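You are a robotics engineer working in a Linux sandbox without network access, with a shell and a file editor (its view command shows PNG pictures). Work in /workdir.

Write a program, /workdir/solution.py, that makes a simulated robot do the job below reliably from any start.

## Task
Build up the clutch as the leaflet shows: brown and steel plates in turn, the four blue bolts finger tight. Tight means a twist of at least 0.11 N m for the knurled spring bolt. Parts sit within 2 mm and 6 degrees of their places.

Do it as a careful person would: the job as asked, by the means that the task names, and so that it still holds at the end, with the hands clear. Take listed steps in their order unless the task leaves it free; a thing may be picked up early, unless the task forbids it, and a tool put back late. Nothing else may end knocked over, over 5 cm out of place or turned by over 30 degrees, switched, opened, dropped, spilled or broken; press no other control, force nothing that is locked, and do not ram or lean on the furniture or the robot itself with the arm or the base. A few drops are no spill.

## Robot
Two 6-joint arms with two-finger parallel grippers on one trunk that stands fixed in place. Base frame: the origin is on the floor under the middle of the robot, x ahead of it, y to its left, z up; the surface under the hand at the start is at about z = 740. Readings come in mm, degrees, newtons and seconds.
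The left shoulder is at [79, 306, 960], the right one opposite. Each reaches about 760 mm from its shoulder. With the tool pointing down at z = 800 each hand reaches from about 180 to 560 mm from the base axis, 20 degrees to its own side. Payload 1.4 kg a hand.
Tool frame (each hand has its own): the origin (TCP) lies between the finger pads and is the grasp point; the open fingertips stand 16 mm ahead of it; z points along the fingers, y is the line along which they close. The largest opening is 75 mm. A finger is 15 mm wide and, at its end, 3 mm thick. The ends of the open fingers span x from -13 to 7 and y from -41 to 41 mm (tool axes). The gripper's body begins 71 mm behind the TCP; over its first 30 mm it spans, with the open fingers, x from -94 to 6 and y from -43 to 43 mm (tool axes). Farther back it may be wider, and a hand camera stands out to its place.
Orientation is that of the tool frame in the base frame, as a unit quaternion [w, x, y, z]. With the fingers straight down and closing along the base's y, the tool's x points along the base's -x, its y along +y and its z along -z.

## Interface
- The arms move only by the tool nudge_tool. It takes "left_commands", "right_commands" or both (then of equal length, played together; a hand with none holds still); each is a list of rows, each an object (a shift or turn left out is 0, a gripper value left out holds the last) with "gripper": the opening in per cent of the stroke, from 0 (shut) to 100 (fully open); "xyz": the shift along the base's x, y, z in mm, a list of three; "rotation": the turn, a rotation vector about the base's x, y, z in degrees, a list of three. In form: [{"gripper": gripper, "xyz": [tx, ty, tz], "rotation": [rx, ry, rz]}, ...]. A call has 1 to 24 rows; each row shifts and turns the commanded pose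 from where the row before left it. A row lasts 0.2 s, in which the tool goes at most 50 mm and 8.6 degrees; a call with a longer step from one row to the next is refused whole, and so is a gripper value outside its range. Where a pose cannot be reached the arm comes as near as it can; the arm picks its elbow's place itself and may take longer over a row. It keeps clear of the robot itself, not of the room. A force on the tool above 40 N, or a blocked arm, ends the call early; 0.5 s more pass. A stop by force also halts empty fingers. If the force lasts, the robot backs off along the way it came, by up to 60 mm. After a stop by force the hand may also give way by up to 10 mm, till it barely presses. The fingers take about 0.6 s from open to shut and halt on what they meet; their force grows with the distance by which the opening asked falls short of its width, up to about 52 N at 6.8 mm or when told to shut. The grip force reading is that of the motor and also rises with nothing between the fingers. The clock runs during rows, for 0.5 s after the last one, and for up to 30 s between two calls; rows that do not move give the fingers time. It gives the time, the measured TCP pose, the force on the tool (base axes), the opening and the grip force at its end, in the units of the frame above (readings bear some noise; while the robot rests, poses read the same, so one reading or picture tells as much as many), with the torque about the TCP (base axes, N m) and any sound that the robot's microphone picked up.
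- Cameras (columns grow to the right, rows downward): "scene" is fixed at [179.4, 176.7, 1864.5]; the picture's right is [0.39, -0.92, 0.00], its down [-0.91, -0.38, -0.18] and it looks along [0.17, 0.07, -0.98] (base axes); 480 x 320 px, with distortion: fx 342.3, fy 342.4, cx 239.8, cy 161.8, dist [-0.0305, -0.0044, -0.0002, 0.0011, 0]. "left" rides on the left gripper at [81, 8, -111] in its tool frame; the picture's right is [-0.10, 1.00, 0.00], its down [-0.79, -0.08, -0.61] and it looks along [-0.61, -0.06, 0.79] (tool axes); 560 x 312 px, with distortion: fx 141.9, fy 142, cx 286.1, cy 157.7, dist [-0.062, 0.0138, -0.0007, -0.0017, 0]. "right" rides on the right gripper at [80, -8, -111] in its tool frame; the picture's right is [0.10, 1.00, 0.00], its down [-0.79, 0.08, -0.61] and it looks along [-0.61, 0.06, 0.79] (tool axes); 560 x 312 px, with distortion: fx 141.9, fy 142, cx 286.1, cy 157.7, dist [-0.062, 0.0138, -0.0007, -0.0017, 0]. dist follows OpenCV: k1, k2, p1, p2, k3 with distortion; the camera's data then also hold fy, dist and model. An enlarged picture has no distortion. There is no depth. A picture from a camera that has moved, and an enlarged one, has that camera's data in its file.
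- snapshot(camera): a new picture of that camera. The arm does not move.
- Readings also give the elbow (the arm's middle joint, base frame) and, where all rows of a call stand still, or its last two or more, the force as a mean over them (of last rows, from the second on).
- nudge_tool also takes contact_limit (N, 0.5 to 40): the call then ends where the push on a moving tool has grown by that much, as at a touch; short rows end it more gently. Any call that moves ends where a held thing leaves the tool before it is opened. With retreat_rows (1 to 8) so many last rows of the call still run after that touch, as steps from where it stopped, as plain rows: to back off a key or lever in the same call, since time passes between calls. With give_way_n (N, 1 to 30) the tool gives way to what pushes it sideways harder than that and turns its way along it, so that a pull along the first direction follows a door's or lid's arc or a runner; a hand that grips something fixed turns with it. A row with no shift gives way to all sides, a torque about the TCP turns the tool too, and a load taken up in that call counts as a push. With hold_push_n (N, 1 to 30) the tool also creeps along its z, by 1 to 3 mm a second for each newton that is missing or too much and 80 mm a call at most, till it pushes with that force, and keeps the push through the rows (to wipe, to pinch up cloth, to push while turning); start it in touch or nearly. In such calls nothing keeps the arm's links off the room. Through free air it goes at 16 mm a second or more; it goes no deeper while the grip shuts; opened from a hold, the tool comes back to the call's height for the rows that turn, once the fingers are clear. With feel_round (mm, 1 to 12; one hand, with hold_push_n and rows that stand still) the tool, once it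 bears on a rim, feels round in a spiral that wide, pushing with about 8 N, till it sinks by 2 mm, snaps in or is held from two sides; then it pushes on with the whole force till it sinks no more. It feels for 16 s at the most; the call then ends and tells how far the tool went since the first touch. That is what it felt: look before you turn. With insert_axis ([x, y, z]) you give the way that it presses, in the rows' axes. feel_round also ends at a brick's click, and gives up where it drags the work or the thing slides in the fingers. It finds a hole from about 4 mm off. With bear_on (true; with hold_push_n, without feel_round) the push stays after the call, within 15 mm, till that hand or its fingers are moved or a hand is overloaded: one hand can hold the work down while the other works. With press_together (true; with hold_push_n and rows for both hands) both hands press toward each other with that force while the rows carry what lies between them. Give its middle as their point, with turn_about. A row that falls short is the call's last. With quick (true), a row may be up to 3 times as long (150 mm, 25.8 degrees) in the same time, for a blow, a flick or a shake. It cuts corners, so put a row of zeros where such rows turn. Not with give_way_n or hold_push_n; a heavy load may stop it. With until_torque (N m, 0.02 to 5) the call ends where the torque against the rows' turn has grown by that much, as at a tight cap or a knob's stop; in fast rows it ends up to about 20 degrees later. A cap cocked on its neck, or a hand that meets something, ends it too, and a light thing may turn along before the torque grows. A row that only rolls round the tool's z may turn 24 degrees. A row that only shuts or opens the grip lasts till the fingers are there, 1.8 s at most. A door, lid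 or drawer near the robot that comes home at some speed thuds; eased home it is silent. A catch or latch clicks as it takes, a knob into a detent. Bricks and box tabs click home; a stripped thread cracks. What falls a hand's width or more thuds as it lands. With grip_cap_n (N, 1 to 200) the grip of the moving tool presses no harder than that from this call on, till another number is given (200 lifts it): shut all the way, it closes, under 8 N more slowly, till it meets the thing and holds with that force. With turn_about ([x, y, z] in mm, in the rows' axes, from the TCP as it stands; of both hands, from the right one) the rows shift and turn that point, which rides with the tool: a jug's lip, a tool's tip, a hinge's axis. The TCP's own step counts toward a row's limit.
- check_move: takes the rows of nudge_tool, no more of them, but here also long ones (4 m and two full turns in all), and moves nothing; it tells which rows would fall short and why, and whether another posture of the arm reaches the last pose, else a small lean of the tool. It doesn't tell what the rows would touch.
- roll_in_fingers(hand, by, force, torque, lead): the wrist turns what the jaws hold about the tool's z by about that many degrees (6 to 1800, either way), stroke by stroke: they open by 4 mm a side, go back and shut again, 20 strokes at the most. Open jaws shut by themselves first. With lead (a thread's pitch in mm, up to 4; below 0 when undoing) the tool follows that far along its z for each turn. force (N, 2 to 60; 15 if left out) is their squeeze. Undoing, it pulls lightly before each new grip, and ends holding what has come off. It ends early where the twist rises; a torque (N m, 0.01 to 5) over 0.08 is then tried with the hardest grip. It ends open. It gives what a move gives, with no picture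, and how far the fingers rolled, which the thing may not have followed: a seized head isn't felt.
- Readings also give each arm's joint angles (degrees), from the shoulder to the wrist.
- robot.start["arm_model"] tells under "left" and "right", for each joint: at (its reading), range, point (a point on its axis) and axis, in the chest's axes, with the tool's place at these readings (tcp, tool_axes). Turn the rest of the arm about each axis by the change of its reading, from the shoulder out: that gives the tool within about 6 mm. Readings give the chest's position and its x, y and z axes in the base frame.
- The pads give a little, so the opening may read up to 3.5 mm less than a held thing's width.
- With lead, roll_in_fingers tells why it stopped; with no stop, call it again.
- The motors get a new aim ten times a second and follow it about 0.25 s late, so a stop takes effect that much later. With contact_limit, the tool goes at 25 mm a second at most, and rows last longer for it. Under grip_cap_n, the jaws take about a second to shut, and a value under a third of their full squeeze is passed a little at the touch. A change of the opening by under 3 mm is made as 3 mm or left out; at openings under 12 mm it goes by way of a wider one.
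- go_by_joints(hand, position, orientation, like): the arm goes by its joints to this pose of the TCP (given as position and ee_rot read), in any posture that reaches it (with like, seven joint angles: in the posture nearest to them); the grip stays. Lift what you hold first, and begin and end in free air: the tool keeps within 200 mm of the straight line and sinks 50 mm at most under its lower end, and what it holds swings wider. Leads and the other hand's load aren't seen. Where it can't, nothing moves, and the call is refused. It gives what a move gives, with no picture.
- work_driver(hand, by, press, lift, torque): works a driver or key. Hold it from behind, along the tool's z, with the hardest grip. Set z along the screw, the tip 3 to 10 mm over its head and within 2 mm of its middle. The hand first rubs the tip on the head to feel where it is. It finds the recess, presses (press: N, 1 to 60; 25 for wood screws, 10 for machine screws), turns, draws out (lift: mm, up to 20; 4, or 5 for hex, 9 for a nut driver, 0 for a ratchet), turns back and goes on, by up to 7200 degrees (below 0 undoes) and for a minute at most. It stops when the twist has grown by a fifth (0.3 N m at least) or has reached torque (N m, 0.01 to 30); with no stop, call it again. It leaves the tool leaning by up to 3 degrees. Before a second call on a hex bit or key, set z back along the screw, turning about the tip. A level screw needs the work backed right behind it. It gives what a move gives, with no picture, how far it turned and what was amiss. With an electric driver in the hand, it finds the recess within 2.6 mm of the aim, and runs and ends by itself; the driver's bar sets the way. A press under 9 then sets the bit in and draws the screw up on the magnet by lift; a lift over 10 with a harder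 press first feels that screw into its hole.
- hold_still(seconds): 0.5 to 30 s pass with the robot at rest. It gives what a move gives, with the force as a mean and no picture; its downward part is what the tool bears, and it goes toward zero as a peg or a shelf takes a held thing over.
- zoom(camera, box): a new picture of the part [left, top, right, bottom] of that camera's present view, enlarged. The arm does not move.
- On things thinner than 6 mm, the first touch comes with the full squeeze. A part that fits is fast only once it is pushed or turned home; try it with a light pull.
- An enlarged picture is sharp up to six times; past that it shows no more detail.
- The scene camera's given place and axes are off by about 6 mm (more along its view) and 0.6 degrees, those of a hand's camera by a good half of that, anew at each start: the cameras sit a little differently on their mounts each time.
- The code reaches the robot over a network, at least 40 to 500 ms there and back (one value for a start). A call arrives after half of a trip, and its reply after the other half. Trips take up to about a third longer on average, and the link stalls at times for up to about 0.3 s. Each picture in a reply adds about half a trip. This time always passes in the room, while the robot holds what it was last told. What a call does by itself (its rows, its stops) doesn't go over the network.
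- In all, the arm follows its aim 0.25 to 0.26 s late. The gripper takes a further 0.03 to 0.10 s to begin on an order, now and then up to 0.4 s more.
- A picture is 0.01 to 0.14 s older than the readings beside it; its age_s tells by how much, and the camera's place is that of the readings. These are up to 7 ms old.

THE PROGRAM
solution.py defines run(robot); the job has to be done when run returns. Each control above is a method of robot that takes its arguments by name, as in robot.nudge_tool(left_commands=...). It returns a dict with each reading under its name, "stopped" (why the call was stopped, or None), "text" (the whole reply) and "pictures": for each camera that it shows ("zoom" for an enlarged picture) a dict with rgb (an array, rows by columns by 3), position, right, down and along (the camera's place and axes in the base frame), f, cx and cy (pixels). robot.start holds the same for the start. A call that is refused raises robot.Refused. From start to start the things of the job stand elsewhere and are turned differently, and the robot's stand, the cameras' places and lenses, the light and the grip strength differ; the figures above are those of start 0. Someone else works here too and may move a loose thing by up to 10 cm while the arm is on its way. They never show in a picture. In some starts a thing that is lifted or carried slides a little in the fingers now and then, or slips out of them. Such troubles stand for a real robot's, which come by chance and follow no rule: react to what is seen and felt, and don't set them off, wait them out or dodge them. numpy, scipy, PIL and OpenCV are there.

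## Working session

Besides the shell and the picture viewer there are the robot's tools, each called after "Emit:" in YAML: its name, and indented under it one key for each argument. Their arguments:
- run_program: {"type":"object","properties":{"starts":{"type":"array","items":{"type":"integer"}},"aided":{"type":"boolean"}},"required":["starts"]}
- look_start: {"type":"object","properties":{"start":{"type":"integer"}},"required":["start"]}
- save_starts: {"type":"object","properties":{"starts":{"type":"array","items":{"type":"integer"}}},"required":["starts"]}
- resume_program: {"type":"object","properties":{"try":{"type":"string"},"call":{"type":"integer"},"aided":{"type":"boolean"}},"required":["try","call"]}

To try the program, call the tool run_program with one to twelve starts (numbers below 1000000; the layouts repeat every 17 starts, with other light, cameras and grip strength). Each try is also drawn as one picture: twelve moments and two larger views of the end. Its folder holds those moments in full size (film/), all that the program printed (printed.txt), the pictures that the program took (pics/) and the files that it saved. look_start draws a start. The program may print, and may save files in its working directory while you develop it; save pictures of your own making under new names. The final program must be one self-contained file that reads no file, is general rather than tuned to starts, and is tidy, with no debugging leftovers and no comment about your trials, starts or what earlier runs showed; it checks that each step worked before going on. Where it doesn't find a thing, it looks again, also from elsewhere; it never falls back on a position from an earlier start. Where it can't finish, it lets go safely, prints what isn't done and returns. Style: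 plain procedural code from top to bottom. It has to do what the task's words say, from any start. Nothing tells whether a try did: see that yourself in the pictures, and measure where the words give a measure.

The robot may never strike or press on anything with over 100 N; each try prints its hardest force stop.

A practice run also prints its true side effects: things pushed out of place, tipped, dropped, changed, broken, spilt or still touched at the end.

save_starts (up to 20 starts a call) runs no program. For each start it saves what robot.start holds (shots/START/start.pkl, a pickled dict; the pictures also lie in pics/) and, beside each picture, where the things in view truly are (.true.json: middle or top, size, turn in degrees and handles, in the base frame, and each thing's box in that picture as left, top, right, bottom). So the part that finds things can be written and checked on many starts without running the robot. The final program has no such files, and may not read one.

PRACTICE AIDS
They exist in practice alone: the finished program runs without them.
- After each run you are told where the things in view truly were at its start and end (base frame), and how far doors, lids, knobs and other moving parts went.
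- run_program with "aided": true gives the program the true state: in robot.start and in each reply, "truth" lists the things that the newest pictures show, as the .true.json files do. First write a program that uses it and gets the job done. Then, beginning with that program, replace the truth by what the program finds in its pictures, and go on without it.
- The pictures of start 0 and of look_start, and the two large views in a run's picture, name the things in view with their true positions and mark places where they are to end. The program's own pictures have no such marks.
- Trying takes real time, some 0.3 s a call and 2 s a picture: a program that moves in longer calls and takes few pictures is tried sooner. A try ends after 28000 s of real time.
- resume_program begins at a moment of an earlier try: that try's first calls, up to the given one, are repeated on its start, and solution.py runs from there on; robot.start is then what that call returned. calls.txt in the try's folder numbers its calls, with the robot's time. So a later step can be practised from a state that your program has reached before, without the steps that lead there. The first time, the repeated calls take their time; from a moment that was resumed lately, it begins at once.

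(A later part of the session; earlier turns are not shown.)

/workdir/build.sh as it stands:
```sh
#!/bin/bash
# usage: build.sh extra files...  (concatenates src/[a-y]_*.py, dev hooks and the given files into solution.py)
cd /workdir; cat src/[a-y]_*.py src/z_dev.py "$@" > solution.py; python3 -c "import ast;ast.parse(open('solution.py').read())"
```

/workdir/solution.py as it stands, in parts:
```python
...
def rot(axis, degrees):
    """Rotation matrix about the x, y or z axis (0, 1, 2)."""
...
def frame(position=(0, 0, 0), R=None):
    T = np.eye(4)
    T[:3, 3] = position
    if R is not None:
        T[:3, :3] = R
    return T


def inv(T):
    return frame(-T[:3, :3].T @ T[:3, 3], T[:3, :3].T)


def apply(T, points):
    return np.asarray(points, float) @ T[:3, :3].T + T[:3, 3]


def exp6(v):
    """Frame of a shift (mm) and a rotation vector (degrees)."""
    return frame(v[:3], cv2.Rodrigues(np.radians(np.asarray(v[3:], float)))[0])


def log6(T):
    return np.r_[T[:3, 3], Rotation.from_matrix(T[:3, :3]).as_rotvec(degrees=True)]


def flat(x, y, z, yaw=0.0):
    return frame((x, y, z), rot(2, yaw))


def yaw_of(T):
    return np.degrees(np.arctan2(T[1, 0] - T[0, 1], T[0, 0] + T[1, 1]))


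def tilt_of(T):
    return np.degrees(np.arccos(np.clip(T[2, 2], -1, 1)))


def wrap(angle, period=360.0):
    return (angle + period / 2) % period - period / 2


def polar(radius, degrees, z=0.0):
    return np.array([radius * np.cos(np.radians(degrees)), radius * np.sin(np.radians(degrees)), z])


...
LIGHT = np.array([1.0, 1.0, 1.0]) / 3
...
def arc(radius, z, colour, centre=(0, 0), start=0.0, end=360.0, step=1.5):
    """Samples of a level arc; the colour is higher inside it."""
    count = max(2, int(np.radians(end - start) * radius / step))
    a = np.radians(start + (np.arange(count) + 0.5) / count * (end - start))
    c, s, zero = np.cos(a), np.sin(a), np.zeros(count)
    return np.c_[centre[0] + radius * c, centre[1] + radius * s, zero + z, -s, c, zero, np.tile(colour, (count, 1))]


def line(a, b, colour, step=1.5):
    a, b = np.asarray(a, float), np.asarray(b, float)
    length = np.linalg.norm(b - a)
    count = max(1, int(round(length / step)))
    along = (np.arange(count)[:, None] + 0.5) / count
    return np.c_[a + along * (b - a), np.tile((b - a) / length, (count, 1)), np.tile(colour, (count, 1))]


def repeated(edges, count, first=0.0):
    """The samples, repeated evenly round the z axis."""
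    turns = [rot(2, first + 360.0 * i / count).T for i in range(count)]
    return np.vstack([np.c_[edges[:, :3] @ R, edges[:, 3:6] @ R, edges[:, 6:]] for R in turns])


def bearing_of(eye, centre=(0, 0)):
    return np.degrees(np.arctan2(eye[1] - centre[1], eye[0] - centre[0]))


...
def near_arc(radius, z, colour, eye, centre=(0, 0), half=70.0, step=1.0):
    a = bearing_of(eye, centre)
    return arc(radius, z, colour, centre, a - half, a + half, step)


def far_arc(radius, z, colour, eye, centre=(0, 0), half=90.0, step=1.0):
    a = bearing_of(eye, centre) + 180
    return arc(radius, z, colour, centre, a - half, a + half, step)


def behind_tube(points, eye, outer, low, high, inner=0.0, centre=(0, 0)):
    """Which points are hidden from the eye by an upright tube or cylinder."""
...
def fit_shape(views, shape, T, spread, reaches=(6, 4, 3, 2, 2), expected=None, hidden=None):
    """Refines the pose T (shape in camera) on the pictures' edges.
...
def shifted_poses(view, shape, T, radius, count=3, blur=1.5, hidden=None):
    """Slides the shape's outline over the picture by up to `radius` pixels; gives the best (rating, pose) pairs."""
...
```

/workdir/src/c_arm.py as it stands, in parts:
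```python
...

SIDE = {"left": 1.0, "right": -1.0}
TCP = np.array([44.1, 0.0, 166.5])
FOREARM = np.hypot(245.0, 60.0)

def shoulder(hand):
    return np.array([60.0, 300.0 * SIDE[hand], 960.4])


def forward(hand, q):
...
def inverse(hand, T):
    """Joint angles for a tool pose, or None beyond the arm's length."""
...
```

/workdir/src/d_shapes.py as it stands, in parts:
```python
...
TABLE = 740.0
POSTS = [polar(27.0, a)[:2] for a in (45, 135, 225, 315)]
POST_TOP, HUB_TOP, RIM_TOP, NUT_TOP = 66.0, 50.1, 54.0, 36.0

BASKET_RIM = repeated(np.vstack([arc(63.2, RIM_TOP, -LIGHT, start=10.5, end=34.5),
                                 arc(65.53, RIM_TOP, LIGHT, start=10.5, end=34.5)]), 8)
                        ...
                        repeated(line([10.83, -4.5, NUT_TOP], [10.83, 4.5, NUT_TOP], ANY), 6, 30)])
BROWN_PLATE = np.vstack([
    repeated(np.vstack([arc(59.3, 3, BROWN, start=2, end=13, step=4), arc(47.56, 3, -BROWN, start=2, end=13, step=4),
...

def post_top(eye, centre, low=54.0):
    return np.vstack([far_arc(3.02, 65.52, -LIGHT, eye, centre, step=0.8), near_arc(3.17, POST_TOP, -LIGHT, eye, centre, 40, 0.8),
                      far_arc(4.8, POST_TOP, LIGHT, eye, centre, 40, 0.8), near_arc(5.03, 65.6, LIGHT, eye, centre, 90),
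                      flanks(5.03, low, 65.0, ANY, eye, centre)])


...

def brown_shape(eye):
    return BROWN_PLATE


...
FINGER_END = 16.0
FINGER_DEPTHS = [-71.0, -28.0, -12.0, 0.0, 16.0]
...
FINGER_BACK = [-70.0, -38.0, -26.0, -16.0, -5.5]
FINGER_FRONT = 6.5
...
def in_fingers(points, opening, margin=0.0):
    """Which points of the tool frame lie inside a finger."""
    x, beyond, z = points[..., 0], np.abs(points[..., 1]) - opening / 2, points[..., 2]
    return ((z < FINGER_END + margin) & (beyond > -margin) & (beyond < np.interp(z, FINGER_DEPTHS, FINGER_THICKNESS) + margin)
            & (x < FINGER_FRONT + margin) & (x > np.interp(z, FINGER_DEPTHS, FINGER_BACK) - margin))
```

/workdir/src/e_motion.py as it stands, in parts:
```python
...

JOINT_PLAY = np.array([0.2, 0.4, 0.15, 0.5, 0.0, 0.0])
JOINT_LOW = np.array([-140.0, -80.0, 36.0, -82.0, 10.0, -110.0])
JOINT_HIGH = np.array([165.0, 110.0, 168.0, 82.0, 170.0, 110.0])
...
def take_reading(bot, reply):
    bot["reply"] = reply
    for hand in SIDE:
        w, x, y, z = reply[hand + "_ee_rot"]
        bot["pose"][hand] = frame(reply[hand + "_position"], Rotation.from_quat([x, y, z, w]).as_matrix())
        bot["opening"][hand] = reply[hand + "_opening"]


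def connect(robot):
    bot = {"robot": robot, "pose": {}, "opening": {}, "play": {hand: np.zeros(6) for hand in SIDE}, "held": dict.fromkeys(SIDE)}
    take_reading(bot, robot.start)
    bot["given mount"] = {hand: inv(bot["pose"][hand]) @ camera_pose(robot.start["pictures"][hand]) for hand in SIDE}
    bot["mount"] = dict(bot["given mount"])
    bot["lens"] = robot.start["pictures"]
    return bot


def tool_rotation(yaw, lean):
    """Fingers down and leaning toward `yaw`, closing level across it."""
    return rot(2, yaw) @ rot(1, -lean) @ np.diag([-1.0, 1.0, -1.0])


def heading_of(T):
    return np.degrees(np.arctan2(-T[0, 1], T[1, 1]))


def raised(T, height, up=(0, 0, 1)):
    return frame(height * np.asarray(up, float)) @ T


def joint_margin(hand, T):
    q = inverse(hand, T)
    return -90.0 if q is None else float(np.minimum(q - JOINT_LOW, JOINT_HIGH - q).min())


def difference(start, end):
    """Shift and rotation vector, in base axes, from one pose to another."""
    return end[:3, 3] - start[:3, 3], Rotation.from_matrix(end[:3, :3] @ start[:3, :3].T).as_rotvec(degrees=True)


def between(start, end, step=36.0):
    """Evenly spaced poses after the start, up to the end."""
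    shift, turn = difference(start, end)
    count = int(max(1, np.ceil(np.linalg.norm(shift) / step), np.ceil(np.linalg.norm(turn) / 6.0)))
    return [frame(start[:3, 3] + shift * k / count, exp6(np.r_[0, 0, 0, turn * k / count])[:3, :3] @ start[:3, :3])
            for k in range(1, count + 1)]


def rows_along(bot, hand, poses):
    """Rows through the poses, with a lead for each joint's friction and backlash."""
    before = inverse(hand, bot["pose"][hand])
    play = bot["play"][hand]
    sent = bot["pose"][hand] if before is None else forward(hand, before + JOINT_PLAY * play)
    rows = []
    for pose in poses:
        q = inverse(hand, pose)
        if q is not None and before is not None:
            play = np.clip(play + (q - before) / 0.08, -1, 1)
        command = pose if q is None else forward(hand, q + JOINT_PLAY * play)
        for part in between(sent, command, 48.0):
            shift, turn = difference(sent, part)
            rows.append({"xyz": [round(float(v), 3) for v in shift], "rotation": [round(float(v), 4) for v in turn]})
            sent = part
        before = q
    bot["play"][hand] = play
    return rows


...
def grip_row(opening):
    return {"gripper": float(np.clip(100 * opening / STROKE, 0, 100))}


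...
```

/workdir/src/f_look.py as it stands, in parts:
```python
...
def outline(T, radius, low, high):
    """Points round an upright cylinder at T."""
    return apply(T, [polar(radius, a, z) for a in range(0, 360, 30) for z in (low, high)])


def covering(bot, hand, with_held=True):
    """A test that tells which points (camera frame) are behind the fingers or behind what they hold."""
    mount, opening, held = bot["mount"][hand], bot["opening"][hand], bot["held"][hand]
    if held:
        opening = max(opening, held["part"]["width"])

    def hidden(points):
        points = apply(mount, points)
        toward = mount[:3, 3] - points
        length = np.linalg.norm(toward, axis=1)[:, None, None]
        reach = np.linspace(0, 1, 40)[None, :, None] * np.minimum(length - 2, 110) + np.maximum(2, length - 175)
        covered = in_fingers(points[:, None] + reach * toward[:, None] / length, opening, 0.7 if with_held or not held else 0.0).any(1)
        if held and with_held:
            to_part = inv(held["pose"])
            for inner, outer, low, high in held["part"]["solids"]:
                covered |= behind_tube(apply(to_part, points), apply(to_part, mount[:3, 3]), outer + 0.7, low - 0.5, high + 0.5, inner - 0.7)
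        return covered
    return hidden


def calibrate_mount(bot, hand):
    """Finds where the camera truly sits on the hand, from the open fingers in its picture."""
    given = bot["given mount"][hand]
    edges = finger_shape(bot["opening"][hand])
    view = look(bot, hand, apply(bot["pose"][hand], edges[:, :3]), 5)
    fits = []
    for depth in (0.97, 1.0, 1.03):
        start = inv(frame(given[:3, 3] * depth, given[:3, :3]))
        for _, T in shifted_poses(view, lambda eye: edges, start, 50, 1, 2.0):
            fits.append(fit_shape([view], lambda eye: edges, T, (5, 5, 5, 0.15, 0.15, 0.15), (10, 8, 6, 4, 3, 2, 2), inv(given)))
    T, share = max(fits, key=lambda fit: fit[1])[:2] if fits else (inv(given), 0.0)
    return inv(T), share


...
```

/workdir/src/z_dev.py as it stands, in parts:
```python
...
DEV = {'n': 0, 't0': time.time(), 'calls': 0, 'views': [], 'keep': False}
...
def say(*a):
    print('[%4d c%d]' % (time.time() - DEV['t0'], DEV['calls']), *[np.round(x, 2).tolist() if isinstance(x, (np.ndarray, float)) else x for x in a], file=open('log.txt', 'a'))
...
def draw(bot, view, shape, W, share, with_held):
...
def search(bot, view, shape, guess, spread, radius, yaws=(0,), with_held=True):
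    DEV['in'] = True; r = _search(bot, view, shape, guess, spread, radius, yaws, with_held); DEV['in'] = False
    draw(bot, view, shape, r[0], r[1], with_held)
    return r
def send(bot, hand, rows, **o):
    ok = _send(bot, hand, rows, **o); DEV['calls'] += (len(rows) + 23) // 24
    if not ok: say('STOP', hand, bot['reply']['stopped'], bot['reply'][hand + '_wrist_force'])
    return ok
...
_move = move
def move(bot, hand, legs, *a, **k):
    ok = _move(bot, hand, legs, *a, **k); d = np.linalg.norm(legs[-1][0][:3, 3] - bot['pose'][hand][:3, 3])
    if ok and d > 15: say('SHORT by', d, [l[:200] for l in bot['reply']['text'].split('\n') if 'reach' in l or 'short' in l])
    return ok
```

```bash
cd /workdir; rm -rf old; cp -r src old; python3 - <<'E'
p='src/d_shapes.py'; s=open(p).read()
a=s.index('BASKET_RIM ='); b=s.index('BROWN_PLATE =')
s=s[:a]+'''RIM_HALF = np.vstack([line([65.6, 1, RIM_TOP], [64.11, 14.1, RIM_TOP], LIGHT), line([63.85, 15.09, RIM_TOP], [61.9, 14.65, RIM_TOP], LIGHT, 0.65),
                      line([61.87, 13.6, RIM_TOP], [63.24, 1, RIM_TOP], LIGHT)])
BASKET_RIM = repeated(np.vstack([RIM_HALF, RIM_HALF * [1, -1, 1, -1, 1, -1, 1, 1, 1]]), 8, 22.5)
BASKET_HUB = np.vstack([arc(40.0, HUB_TOP, -LIGHT), repeated(arc(43.65, HUB_TOP, LIGHT, start=11, end=19), 12)])
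BASKET_SOLIDS = [((0, 0), 63, 65.5, 10, RIM_TOP), ((0, 0), 40, 43.5, 20, HUB_TOP), ((0, 0), 0, 11.5, 20, NUT_TOP)]
BASKET_SOLIDS += [(centre, 0, 5, 20, POST_TOP - 0.6) for centre in POSTS]
'''+s[b:]
a=s.index('def post_top'); b=s.index('def brown_shape')
s=s[:a]+'''def post_top(eye, centre):
    return np.vstack([far_arc(3.02, 65.52, -LIGHT, eye, centre, step=0.8), near_arc(3.17, POST_TOP, -LIGHT, eye, centre, 40, 0.8),
                      far_arc(4.8, POST_TOP, LIGHT, eye, centre, 40, 0.8), near_arc(5.03, 65.6, LIGHT, eye, centre, 90)])


def basket_shape(eye):
    return np.vstack([BASKET_RIM, BASKET_HUB] + [post_top(eye, centre) for centre in POSTS])


'''+s[b:]
open(p,'w').write(s)

p='src/e_motion.py'; s=open(p).read()
s=s.replace("JOINT_PLAY = np.array([0.2, 0.4, 0.15, 0.5, 0.0, 0.0])\n","SIDE_STEP = np.array([0.9, 0.0, -0.8, 0.8, 1.5, 2.0])\nREVERSAL = np.array([0.0, -0.8, 0.0, 1.0, 0.0, 0.0])\n")
s=s.replace(''' "play": {hand: np.zeros(6) for hand in SIDE},''','')
s=s.replace('''    bot["lens"] = robot.start["pictures"]
''','''    bot["lens"] = robot.start["pictures"]
    bot["basket"], bot["solids"] = None, list(BASKET_SOLIDS)
''')
a=s.index('def rows_along'); b=s.index('def send')
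s=s[:a]+'''def row_from(start, end):
    shift, turn = difference(start, end)
    return {"xyz": [round(float(v), 3) for v in shift], "rotation": [round(float(v), 4) for v in turn]}


'''+s[b:]
a=s.index('def move(')
s=s[:a]+'''def move(bot, hand, legs, opening=None, rest=1, origin=None, **options):
    """Goes through legs of (pose, mm per row); tells whether it got there.  A hand that presses on something is
    short of its aim: `origin` then tells where it was last sent."""
    poses = [bot["pose"][hand] if origin is None else origin]
    for pose, step in legs:
        poses += between(poses[-1], pose, step)
    rows = [row_from(*pair) for pair in zip(poses, poses[1:])] + [{"xyz": [0, 0, 0]}] * rest
    if opening is not None:
        rows[0] = {**rows[0], **grip_row(opening)}
    return send(bot, hand, rows, **options) and np.linalg.norm((bot["pose"][hand] - poses[-1])[:3, 3]) < 25


def set_grip(bot, hand, opening, **options):
    return send(bot, hand, [grip_row(opening)], **options)


def joints_turned(hand, T, turns):
    q = inverse(hand, T)
    return T if q is None else forward(hand, q + turns)


def way_down(hand, goal, height, up=(0, 0, 1)):
    """Legs that always bring each joint to the goal from the same side, so that its friction and play repeat."""
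    top = raised(goal, height, up)
    return [(joints_turned(hand, top, SIDE_STEP), 36), (top, 5), (raised(goal, 4, up), 6), (goal, 2)]


def lift(bot, hand, height, up=(0, 0, 1), origin=None):
    """Straight up, with a lead for the joints that have to reverse against their friction."""
    here = bot["pose"][hand]
    lead = joints_turned(hand, here, REVERSAL)
    return move(bot, hand, [(lead, 36), (raised(lead, 16, up), 4), (raised(here, height, up), 12)], origin=origin, rest=2)
'''
open(p,'w').write(s)

p='src/f_look.py'; s=open(p).read()
a=s.index('def covering'); b=s.index('def calibrate_mount')
s=s[:a]+'''def behind_solids(points, T, solids):
    """Which points of the camera's frame are hidden by the upright tubes (centre, inner, outer, low, high) of a thing at T."""
    points, eye = apply(inv(T), points), inv(T)[:3, 3]
    covered = np.zeros(len(points), bool)
    for centre, inner, outer, low, high in solids:
        covered |= behind_tube(points, eye, outer + 0.5, low, high, inner - 0.5, centre)
    return covered


def covering(bot, hand, with_held=True):
    """A test that tells which points of the camera's frame are behind the fingers, what they hold, or the basket."""
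    mount, opening, held = bot["mount"][hand], bot["opening"][hand], bot["held"][hand]
    things = []
    if held:
        opening = max(opening, held["part"]["width"])
    if held and with_held:
        things.append((inv(mount) @ held["pose"], held["part"]["solids"]))
    if hand == BUILDER and bot["basket"] is not None:
        things.append((inv(bot["pose"][hand] @ mount) @ bot["basket"], bot["solids"]))

    def hidden(points):
        in_tool = apply(mount, points)
        toward = mount[:3, 3] - in_tool
        length = np.linalg.norm(toward, axis=1)[:, None, None]
        reach = np.linspace(0, 1, 40)[None, :, None] * np.minimum(length - 2, 110) + np.maximum(2, length - 175)
        covered = in_fingers(in_tool[:, None] + reach * toward[:, None] / length, opening, 0.7 if with_held else 0.0).any(1)
        for T, solids in things:
            covered |= behind_solids(points, T, solids)
        return covered
    return hidden


'''+s[b:]
open(p,'w').write(s)
p='src/c_arm.py'; s=open(p).read()
s=s.replace('SIDE = {"left": 1.0, "right": -1.0}\n','SIDE = {"left": 1.0, "right": -1.0}\nBUILDER, HELPER = "left", "right"\n'); open(p,'w').write(s)
E
cat > src/g_handle.py <<'E'


# ---------------------------------------------------------------- the parts and how they are held
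# width: between the fingers; gap: more opening on the way in; offset: of the grip from the axis; tip and touch: heights
# of the fingertips and of the pads' contact; headings: (first, period) of the hand against the part; period: of its
# turn in the basket; loose: how far it may shift as it is gripped; mouth: its height in the basket where it first meets
# its guide; need: how far below that it is surely guided; seat: its height in place.

def part_of(shape, solids, width, tip, touch, mouth, need, seat, **more):
    solids = [((0, 0), *solid) for solid in solids]
    return {"shape": shape, "bare shape": shape, "solids": solids, "width": width, "tip": tip, "touch": touch, "mouth": mouth, "need": need,
            "seat": seat, "radius": max(solid[2] for solid in solids), "low": min(solid[3] for solid in solids),
            "top": max(solid[4] for solid in solids), "gap": 14.0, "offset": 0.0, "headings": (0, 5), "period": 0, "loose": 1.0,
            "extra": 0.0, "tolerance": 0.9, "yaws": (0,), **more}


PARTS = {
    "brown plate": part_of(brown_shape, [(47.5, 60, 0, 3)], 17.5, -1.5, 1.5, 54.0, 2.0, 29.5, radius=65, offset=56.25,
                           headings=(0, 45), period=45, yaws=range(0, 45, 5), tolerance=1.3),
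    "steel plate": part_of(steel_shape, [(45, 59, 0, 2)], 13.1, -1.8, 1.0, 52.0, -1.2, 32.5, offset=52.4,
                           headings=(15, 30), period=30, yaws=range(0, 30, 5), tolerance=1.3),
    "push rod": part_of(standing_rod_shape, [(0, 4, 0, 36)], 8.0, 20.0, 28.0, NUT_TOP, 4.0, 6.0, loose=0.3, extra=3.0,
                        **{"bare shape": rod_shape}),
    "pusher": part_of(standing_pusher_shape, [(0, 8.4, 0, 6.3), (0, 12.8, 6.3, 8.9), (0, 5.7, 8.9, 21)], 11.5, 11.5, 16.0, 42.0, 2.5, 36.5,
                      gap=24.0, loose=0.6, extra=2.0, **{"bare shape": pusher_shape}),
    "needle bearing": part_of(bearing_shape, [(6.4, 12.8, 0, 2.2)], 25.6, -2.8, 1.0, 57.5, 3.0, 45.5, extra=3.0),
    "washer": part_of(washer_shape, [(6.4, 12.8, 0, 1.5)], 25.6, -2.8, 0.7, 57.5, 3.0, 47.8, extra=2.0),
    "pressure plate": part_of(red_shape, [(0, 58, 12, 20), (0, 38, 0, 12), (0, 12, 20, 33.8)], 23.8, 23.0, 28.5, POST_TOP, 25.0, 36.0,
                              gap=16.0, period=90, yaws=range(0, 90, 10), extra=3.0),
    "spring": part_of(spring_shape, [(0, 8.3, 0, 30.5)], 16.5, 18.0, 25.0, POST_TOP, 13.0, 38.0, yaws=range(0, 360, 60), loose=0.6),
    "bolt": part_of(bolt_shape, [(0, 3, -14, 0), (0, 9.9, 0, 10.8)], 19.7, 1.5, 6.0, 80.0, 2.0, 70.0, loose=0.5),
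}
CARRY_HEIGHT = TABLE + 100.0
CAMERA_PLACE = np.array([81.0, 0.0, -111.0])
TRUNK_FRONT = 205.0


def grasp_pose(part, heading, lean, side=1):
    """The tool's pose in the part's frame, with the middle of the pads' level chord on the part."""
    R = tool_rotation(heading, lean)
    outward, up = R.T @ polar(1, heading), R[2]
    corner = np.array([FINGER_FRONT, 0, FINGER_END])
    back = np.c_[[FINGER_FRONT] + FINGER_BACK[::-1], np.zeros(6), [FINGER_END] + FINGER_DEPTHS[::-1]] - corner
    rise = part["touch"] - part["tip"]
    middle = (np.interp(rise, back @ up, back @ outward) - rise * np.tan(np.radians(lean))) / 2
    return frame(polar(side * part["offset"], heading + 90, part["tip"]) - R @ (corner + middle * outward), R)


def reach_cost(hand, T):
    """How awkward a tool pose is, counting the lift from it; infinite if out of reach."""
    lifted = raised(T, max(30.0, CARRY_HEIGHT + 25 - T[2, 3]))
    if min(joint_margin(hand, T), joint_margin(hand, lifted)) < 4:
        return np.inf
    crowding = max(0.0, TRUNK_FRONT - apply(T, CAMERA_PLACE)[0])
    q = inverse(hand, T)
    return 0.5 * abs(q[5]) + abs(q[4] - 90) + 10 * crowding + 4 * max(0.0, 70 - q[2])


def crowding_cost(T, opening, obstacles):
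    """How near the fingers come to the obstacles' points."""
    points = apply(inv(T), obstacles)
    return sum(cost for margin, cost in ((0.5, 150), (2, 40), (3.5, 20), (5, 10)) if in_fingers(points, opening, margin).any())


def solid_points(T, solids):
    """Points on the upper parts of a thing's tubes."""
    points = [polar(outer, a, z) + [*centre, 0] for centre, _, outer, low, high in solids
              for a in np.arange(0, 360, max(4, 150 / outer)) for z in np.arange(high, max(low, high - 16), -5)]
    return apply(T, np.reshape(points, (-1, 3)))


def easiest_heading(hand, part, place, lean, side):
    """The best (cost, heading) of the hand for the part at a place: its pose, allowed headings, obstacles and opening."""
    pose, (first, period) = place["pose"], place["headings"]
    toward = bearing_of(pose[:3, 3], shoulder(hand)) - yaw_of(pose)
    options = []
    for heading in np.arange(first + np.ceil((toward - 90 - first) / period) * period, toward + 90, period):
        T = pose @ grasp_pose(part, heading, lean, side)
        cost = reach_cost(hand, T)
        if cost < 500:
            cost += crowding_cost(T, place["opening"], place["obstacles"])
            cost += 8 * max(0.0, abs(wrap(heading + yaw_of(pose) - place["rails"], 180)) - 25) if "rails" in place else 0
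        options.append((cost, heading))
    return min(options)


def plan_grasp(hand, part, source, target, leans=range(8, 45, 4)):
    """The easiest way for the hand to take the part at the source and set it at the target, or None."""
    plans = []
    for lean in leans:
        for side in (1, -1) if part["offset"] else (1,):
            taking, setting = [easiest_heading(hand, part, place, lean, side) for place in (source, target)]
            plans.append((taking[0] + setting[0] + lean, lean, side, taking[1], setting[1]))
    cost, lean, side, taking, setting = min(plans)
    if cost > 500:
        return None
    return {"lean": lean, "grasp": grasp_pose(part, taking, lean, side), "turn": setting - taking, "cost": cost,
            "pivot": polar(side * part["offset"], taking + 90, part["touch"])}


def source_place(part, pose, obstacles=np.zeros((0, 3))):
    place = {"pose": pose, "headings": part["headings"], "obstacles": obstacles, "opening": part["width"] + part["gap"]}
    return {**place, "rails": 0.0} if part["offset"] else place


def basket_place(bot, part, spot):
    pose = bot["basket"] @ flat(*spot, part["mouth"] - part["need"] - part["extra"])
    obstacles = np.zeros((0, 3)) if part["offset"] else solid_points(bot["basket"], bot["solids"])
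    return {"pose": pose, "headings": part["headings"], "obstacles": obstacles, "opening": part["width"] + 3}


# ---------------------------------------------------------------- steering by pictures

def travel(bot, hand, goal, opening=None):
    """Up to carrying height, across, and down to the goal."""
    held = bot["held"][hand]
    height = CARRY_HEIGHT + 16 + (held["part"]["tip"] - held["part"]["low"] if held else 0)
    here = bot["pose"][hand]
    legs = [(raised(T, height - T[2, 3]), 36) for T in (here, goal) if T[2, 3] < height - 2]
    if np.linalg.norm((goal - here)[:2, 3]) < 25:
        legs = []
    return move(bot, hand, legs + way_down(hand, goal, 12), opening, rest=2)


def park(bot, hand):
    return travel(bot, hand, frame(shoulder(hand) + [230, 170 * SIDE[hand], -40], tool_rotation(30 * SIDE[hand], 0)))


def miss_of(bot, hand, seen):
    """How far the hand is from a sighted goal: sideways (a vector), above it, and turned."""
    here = bot["pose"][hand]
    miss = apply(here, seen["point"]) - apply(seen["goal"], seen["point"])
    above = float(miss @ seen["up"])
    return miss - above * seen["up"], above, float(np.linalg.norm(difference(here, seen["goal"])[1]))


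def way_again(bot, hand, seen, height, clear):
    """Legs that rise to `clear` over the goal and come down to `height` over it.  Small misses are partly chance,
    so they are only partly made up for."""
    here, up = bot["pose"][hand], seen["up"]
    aside, above, turn = miss_of(bot, hand, seen)
    R = seen["goal"][:3, :3] if turn > 1.2 else here[:3, :3]
    point = apply(here, seen["point"])
    for miss in (aside, (above - height) * up):
        point = point - miss * np.clip(0.4 + np.linalg.norm(miss) / 6, 0.55, 1.0)
    legs = [(raised(here, clear - above, up), 12)] if clear - above > 2 else []
    return legs + way_down(hand, frame(point - R @ seen["point"], R), max(clear - height, 13.0), up)


def steer(bot, hand, sight, height, clear, tolerance, heights, angle=2.0, tries=10):
    """Comes down again and again till a picture shows the hand at `height` over the goal.  Gives that sighting."""
    for attempt in range(tries):
        seen = sight()
        if seen is None:
            return None
        aside, above, turn = miss_of(bot, hand, seen)
        say('   steer', height, 'aside', rot(2, -heading_of(seen['goal'])) @ aside, 'above', above, 'turn', turn)
        slack = 1 + 0.15 * max(0, attempt - 3)
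        if np.linalg.norm(aside) < tolerance * slack and heights[0] * slack < above - height < heights[1] * slack and turn < angle * slack:
            return seen
        far = np.linalg.norm(aside) > 6 or turn > 5
        move(bot, hand, way_again(bot, hand, seen, max(height, clear) if far else height, clear))
    return None


# ---------------------------------------------------------------- picking

def part_outline(part, pose, extra=0.0):
    return outline(pose, part["radius"] + extra, part["low"] - extra / 2, part["top"] + extra / 2)


def play_in_fingers(part, pose, pivot):
    """Information matrix of a gripped part's pose: it mostly pivots between the pads or slides along its axis."""
    pads = inv(pose) @ frame(apply(pose, pivot))
    moves = np.array([log6(pads @ exp6(0.01 * unit) @ inv(pads)) / 0.01 for unit in np.eye(6)]).T
    loose = part["loose"]
    spread = moves @ np.diag(np.array([loose, 0.3, loose, 3 * loose, 3.0, 3 * loose]) ** 2) @ moves.T
    return np.linalg.inv(spread + np.diag([0, 0, 0.7 ** 2, 0, 0, 2.0 ** 2]))


def check_held(bot, hand, view=None):
    """Finds the held part in a picture; gives the share of its outline that was seen."""
    held = bot["held"][hand]
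    shape = held["part"]["bare shape"]
    view = view or look(bot, hand, part_outline(held["part"], bot["pose"][hand] @ held["pose"], 5))
    to_camera, hidden = inv(bot["mount"][hand]), covering(bot, hand, False)
    starts = [to_camera @ held["pose"]] + [T for _, T in shifted_poses(view, shape, to_camera @ held["pose"], 25, 2, 2.0, hidden)]
    fits = [fit_shape([view], shape, T, held["play"], (9, 6, 4, 3, 2, 2), to_camera @ held["taken"], hidden) for T in starts]
    T, share = max(fits, key=lambda fit: fit[1])[:2]
    draw(bot, view, shape, view["camera"] @ T, share, False)
    if share > 0.3:
        held["pose"] = bot["mount"][hand] @ T
    return share


def pick(bot, hand, name, guess, target):
    part = PARTS[name]
    plan = plan_grasp(hand, part, source_place(part, guess), target)
    clear = part["top"] - part["tip"] + 5
    travel(bot, hand, raised(guess @ plan["grasp"], clear + 25), part["width"] + part["gap"])
    view = look(bot, hand, part_outline(part, guess, 35))
    pose, share = search(bot, view, part["shape"], guess, (15, 15, 15, 3, 3, 6 if part["period"] else 30), 35, part["yaws"])
    say('found', name, share, log6(inv(guess) @ pose))
    plan = plan_grasp(hand, part, source_place(part, pose), target, [plan["lean"]])
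    say('plan', plan['lean'], heading_of(pose @ plan['grasp']), plan['turn'], plan['cost'], inverse(hand, target['pose'] @ flat(0, 0, 0, plan['turn']) @ plan['grasp']))
    move(bot, hand, way_down(hand, raised(pose @ plan["grasp"], clear + 3), 13))
    state = {"pose": pose}

    def sight():
        view = look(bot, hand, part_outline(part, state["pose"], 7))
        state["pose"], share = search(bot, view, part["shape"], state["pose"], (5, 5, 5, 1.0, 1.0, 3), 7)
        say('   part', share, tilt_of(state['pose']))
        if share > 0.4:
            return {"goal": state["pose"] @ plan["grasp"], "up": state["pose"][:3, 2], "point": [0, 0, FINGER_END]}

    seen = steer(bot, hand, sight, 0.0, clear, 1.8, (-1.5, 1.2))
    if seen is None:
        return None
    taken = inv(bot["pose"][hand]) @ state["pose"]
    say('at grasp', log6(plan['grasp'] @ taken))
    set_grip(bot, hand, 0)
    say('grip', bot['opening'][hand], bot['reply'][hand + '_finger_force'])
    taken = frame([0, -apply(taken, plan["pivot"])[1], 0]) @ taken
    bot["held"][hand] = {"part": part, "pose": taken, "taken": taken, "play": play_in_fingers(part, taken, plan["pivot"]), "turn": plan["turn"]}
    lift(bot, hand, 40, seen["up"])
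    share = check_held(bot, hand)
    say('in hand', share, log6(inv(taken) @ bot["held"][hand]["pose"]), bot['opening'][hand])
    return plan


# ---------------------------------------------------------------- setting parts into the basket

def see_basket(bot, radius=7):
    """Looks at the basket and notes where it stands; gives the picture, or None if the basket wasn't seen."""
    view = look(bot, BUILDER, outline(bot["basket"], 62 + radius, 48, 72))
    pose, share = search(bot, view, basket_shape, bot["basket"], (8, 8, 8, 3, 3, 3), radius)
    say('   basket', share)
    if share < 0.4:
        return None
    bot["basket"] = pose
    return view


def aim_at(bot, spot, offset=0.0):
    """The goal that has the held part at its mouth over a spot of the basket, `offset` farther from the hand."""
    held = bot["held"][BUILDER]
    part, basket = held["part"], bot["basket"]
    turn = round(held["turn"] / part["period"]) * part["period"] if part["period"] else held["turn"]
    goal = basket @ flat(*spot, part["mouth"], turn) @ inv(held["pose"])
    return {"goal": frame(polar(offset, heading_of(goal))) @ goal, "up": basket[:3, 2], "point": apply(held["pose"], [0, 0, part["low"]])}


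def lower_in(bot, spot, need):
    """Lowers the held part step by step from where it hovers.  Tells whether it went in, and where the hand was last sent."""
    seen = aim_at(bot, spot)
    sent, aimed = bot["pose"][BUILDER], miss_of(bot, BUILDER, seen)[1]
    while True:
        step = aimed + 2.5 if aimed > 0 else np.clip(need + aimed + 1, 3, 3 - aimed)
        lower = raised(sent, -step, seen["up"])
        move(bot, BUILDER, [(lower, 2.5)], origin=sent)
        sent, aimed = lower, aimed - step
        if see_basket(bot) is None:
            return False, sent
        aside, above, turn = miss_of(bot, BUILDER, aim_at(bot, spot))
        say('   lower', aimed, 'aside', rot(2, -heading_of(seen['goal'])) @ aside, 'above', above, 'turn', turn, bot['reply'][BUILDER + '_wrist_force'])
        if above < -need or above - aimed > 3.5:
            return above < -need, sent


def insert(bot, spot):
    """Brings the held part into its guide.  A picture tells distance worst, so new tries go a little nearer or farther."""
    part = bot["held"][BUILDER]["part"]
    travel(bot, BUILDER, raised(aim_at(bot, spot)["goal"], max(0, POST_TOP - part["mouth"] - part["low"]) + 25))
    if see_basket(bot, 30) is None:
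        return None
    move(bot, BUILDER, way_down(BUILDER, raised(aim_at(bot, spot)["goal"], 12), 13))
    for offset in (-0.2, -0.9, 0.7, 0.0, -1.7, 1.5, -0.5, 0.5, -2.5, 2.3):
        def sight():
            view = see_basket(bot)
            share = view and check_held(bot, BUILDER, view)
            say('   held', share, log6(inv(bot['held'][BUILDER]['taken']) @ bot['held'][BUILDER]['pose']))
            return view and aim_at(bot, spot, offset)

        seen = steer(bot, BUILDER, sight, 3.5, 12.0, part["tolerance"], (-2.5, 2.5), 1.5)
        if seen is None:
            return None
        again = way_again(bot, BUILDER, seen, 3.5, 12.0)
        entered, sent = lower_in(bot, spot, part["need"])
        if entered:
            return sent
        move(bot, BUILDER, again, origin=sent)
    return None


def let_go(bot, hand, sent, up):
    part = bot["held"][hand]["part"]
    if part["extra"]:
        lower = raised(sent, -part["extra"], up)
        move(bot, hand, [(lower, 2.5)], origin=sent)
        sent = lower
    send(bot, hand, [grip_row(part["width"] + 3), {"xyz": [0, 0, 0]}])
    bot["held"][hand] = None
    lift(bot, hand, 45, up, sent)
E
cat >> src/z_dev.py <<'E'
_look2 = look
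def look(bot, hand, points, margin=4.0):
    v = _look2(bot, hand, points, margin); h = bot['held'][hand]
    pickle.dump(dict(n=v['n'], call=DEV['calls'], hand=hand, camera=v['camera'], pose=bot['pose'][hand], mount=bot['mount'][hand], opening=bot['opening'][hand], basket=bot['basket'], solids=bot['solids'],
                     held=h and {k: h[k] for k in h if k != 'part'}, name=h and [k for k in PARTS if PARTS[k] is h['part']][0]), open('views.pkl', 'ab'))
    return v
E
python3 - <<'E'
s=open('/workdir/src/z_dev.py').read()
s=s.replace("    if ok and d > 15: say('SHORT by', d, [l[:200] for l in bot['reply']['text'].split('\\n') if 'reach' in l or 'short' in l])","    if d > 18: say('SHORT by', d, [l[:200] for l in bot['reply']['text'].split('\\n') if 'reach' in l or 'short' in l])")
open('/workdir/src/z_dev.py','w').write(s)
E
cat > /tmp/common.py <<'E'


def truth(bot, name):
    return [t for t in bot['truth'] if name in t['name']]

def begin(robot):
    bot = connect(robot); t = robot.start['truth']
    bot['truth'] = t['things'] if isinstance(t, dict) else t
    b = truth(bot, 'basket')[0]; bot['basket'] = flat(*b['centre'][:2], TABLE, b['yaw'] + 90)
    p, w = truth(bot, 'pusher')[0], truth(bot, 'washer')[0]; u = (np.array(p['centre']) - w['centre'])[:2] / 2; v = np.array([u[1], -u[0]]) / 52
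    P = np.array(p['centre'][:2]); at = lambda t: flat(*t['centre'][:2], t['foot_top_z'][0], t['yaw'] + 90)
    key = lambda T: np.hypot(T[0, 3] - 60, T[1, 3] - 300)
    bot['where'] = {'push rod': [flat(*(P + u), 744)], 'pusher': [flat(*P, 744)], 'needle bearing': [flat(*(P - u), 751)], 'washer': [flat(*(P - 2 * u), 751)],
                    'bolt': [flat(*(P + u * (1 - k) + 44 * v), 758.4) for k in range(4)]}
    for name, word in (('brown plate', 'brown'), ('steel plate', 'steel'), ('pressure plate', 'red'), ('spring', 'clutch spring')):
        bot['where'][name] = sorted([at(t) for t in truth(bot, word) if 'tray' not in t['name']], key=key)
    bot['mount']['left'], share = calibrate_mount(bot, 'left'); say('mount', share, log6(inv(bot['given mount']['left']) @ bot['mount']['left']))
    park(bot, 'right')
    return bot

def resume(robot, path):
    bot = pickle.load(open(path, 'rb')); bot['robot'] = robot; bot['held'] = dict.fromkeys(SIDE)
    take_reading(bot, robot.hold_still(seconds=0.5)); return bot

def true_now(bot, name, camera='left'):
    t = bot['robot'].snapshot(camera=camera)['truth']; DEV['calls'] += 1; t = t['things'] if isinstance(t, dict) else t
    b = truth(bot, 'basket')[0]['centre']
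    t = [x for x in t if name in x['name'] and np.hypot(x['centre'][0] - b[0], x['centre'][1] - b[1]) < 70]
    say('TRUE', name, [(x['centre'][0] - b[0], x['centre'][1] - b[1], x['foot_top_z'], x['tilt'], x['yaw']) for x in t])
    return t

def keep(bot, name):
    say('KEEP', name); pickle.dump({k: v for k, v in bot.items() if k not in ('robot', 'reply', 'held')}, open(name.replace(' ', '') + '.pkl', 'wb'))

def fit_one(bot, name, spot=(0, 0), seat=None, release=True):
    part = PARTS[name]; hand = 'left'; seat = part['seat'] if seat is None else seat
    if not pick(bot, hand, name, bot['where'][name].pop(0), basket_place(bot, part, spot)): return say('PICK FAILED', name)
    sent = insert(bot, spot)
    if sent is None: say('INSERT FAILED', name); sent = bot['pose'][hand]
    if not release: return sent
    let_go(bot, hand, sent, bot['basket'][:3, 2])
    see_basket(bot, 12)
    bot['solids'] += [(spot, a, b, low + seat, high + seat) for _, a, b, low, high in part['solids']]
    true_now(bot, {'pressure plate': 'red', 'push rod': 'rod', 'needle bearing': 'bearing', 'spring': 'clutch spring'}.get(name, name.split()[0]))
    keep(bot, name + str(DEV['calls']))
E
cat > /tmp/run11.py <<'E'

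def run(robot):
    bot = begin(robot); hand = 'left'
    for k in range(7):
        name = ('brown plate', 'steel plate')[k % 2]
        if np.hypot(*(bot['where'][name][0][:2, 3] - [60, 300])) < 655: fit_one(bot, name, seat=29.5 + 5 * (k // 2) + 3 * (k % 2))
    for name in ('push rod', 'pusher', 'needle bearing', 'washer'): fit_one(bot, name)
    if np.hypot(*(bot['where']['pressure plate'][0][:2, 3] - [60, 300])) > 660: return
    fit_one(bot, 'pressure plate')
    for spot in POSTS[:2]: fit_one(bot, 'spring', spot)
E
./build.sh /tmp/common.py /tmp/run11.py; cat > /tmp/t9.py <<'E'
import time,pickle,json,glob
g={}; exec(open('/workdir/solution.py').read(),g); globals().update(g)
bot={'basket':flat(669,135,740,266),'solids':list(BASKET_SOLIDS)}
for name,src in (('needle bearing',flat(403,98,751)),('push rod',flat(406,202,744)),('brown plate',flat(480,339,751,26)),('steel plate',flat(462,-102,751,0))):
    t=time.time(); part=PARTS[name]; p=plan_grasp('left',part,source_place(part,src),basket_place(bot,part,(0,0))); print(name,p['lean'],p['cost'],heading_of(p['grasp'])+p['turn'],time.time()-t)
E
python3 /tmp/t9.py
```

```text
needle bearing 44 165.5387807464437 55.0 0.261838436126709
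push rod 44 121.93301229101951 70.0 0.24999141693115234
brown plate 44 94.30864381943303 90.0 0.0538477897644043
steel plate 44 113.26485343960633 105.0 0.06287622451782227
```

```bash
cd /workdir && ls && wc -l src/*.py /tmp/common.py /tmp/run11.py solution.py
```

```text
build.sh
explore_lib.py
old
pics
runs
shots
solution.py
src
start0
tools
    59 src/a_geom.py
   214 src/b_edges.py
    42 src/c_arm.py
   152 src/d_shapes.py
   117 src/e_motion.py
    93 src/f_look.py
   303 src/g_handle.py
    47 src/z_dev.py
    45 /tmp/common.py
    10 /tmp/run11.py
  1082 solution.py
  2164 total
```

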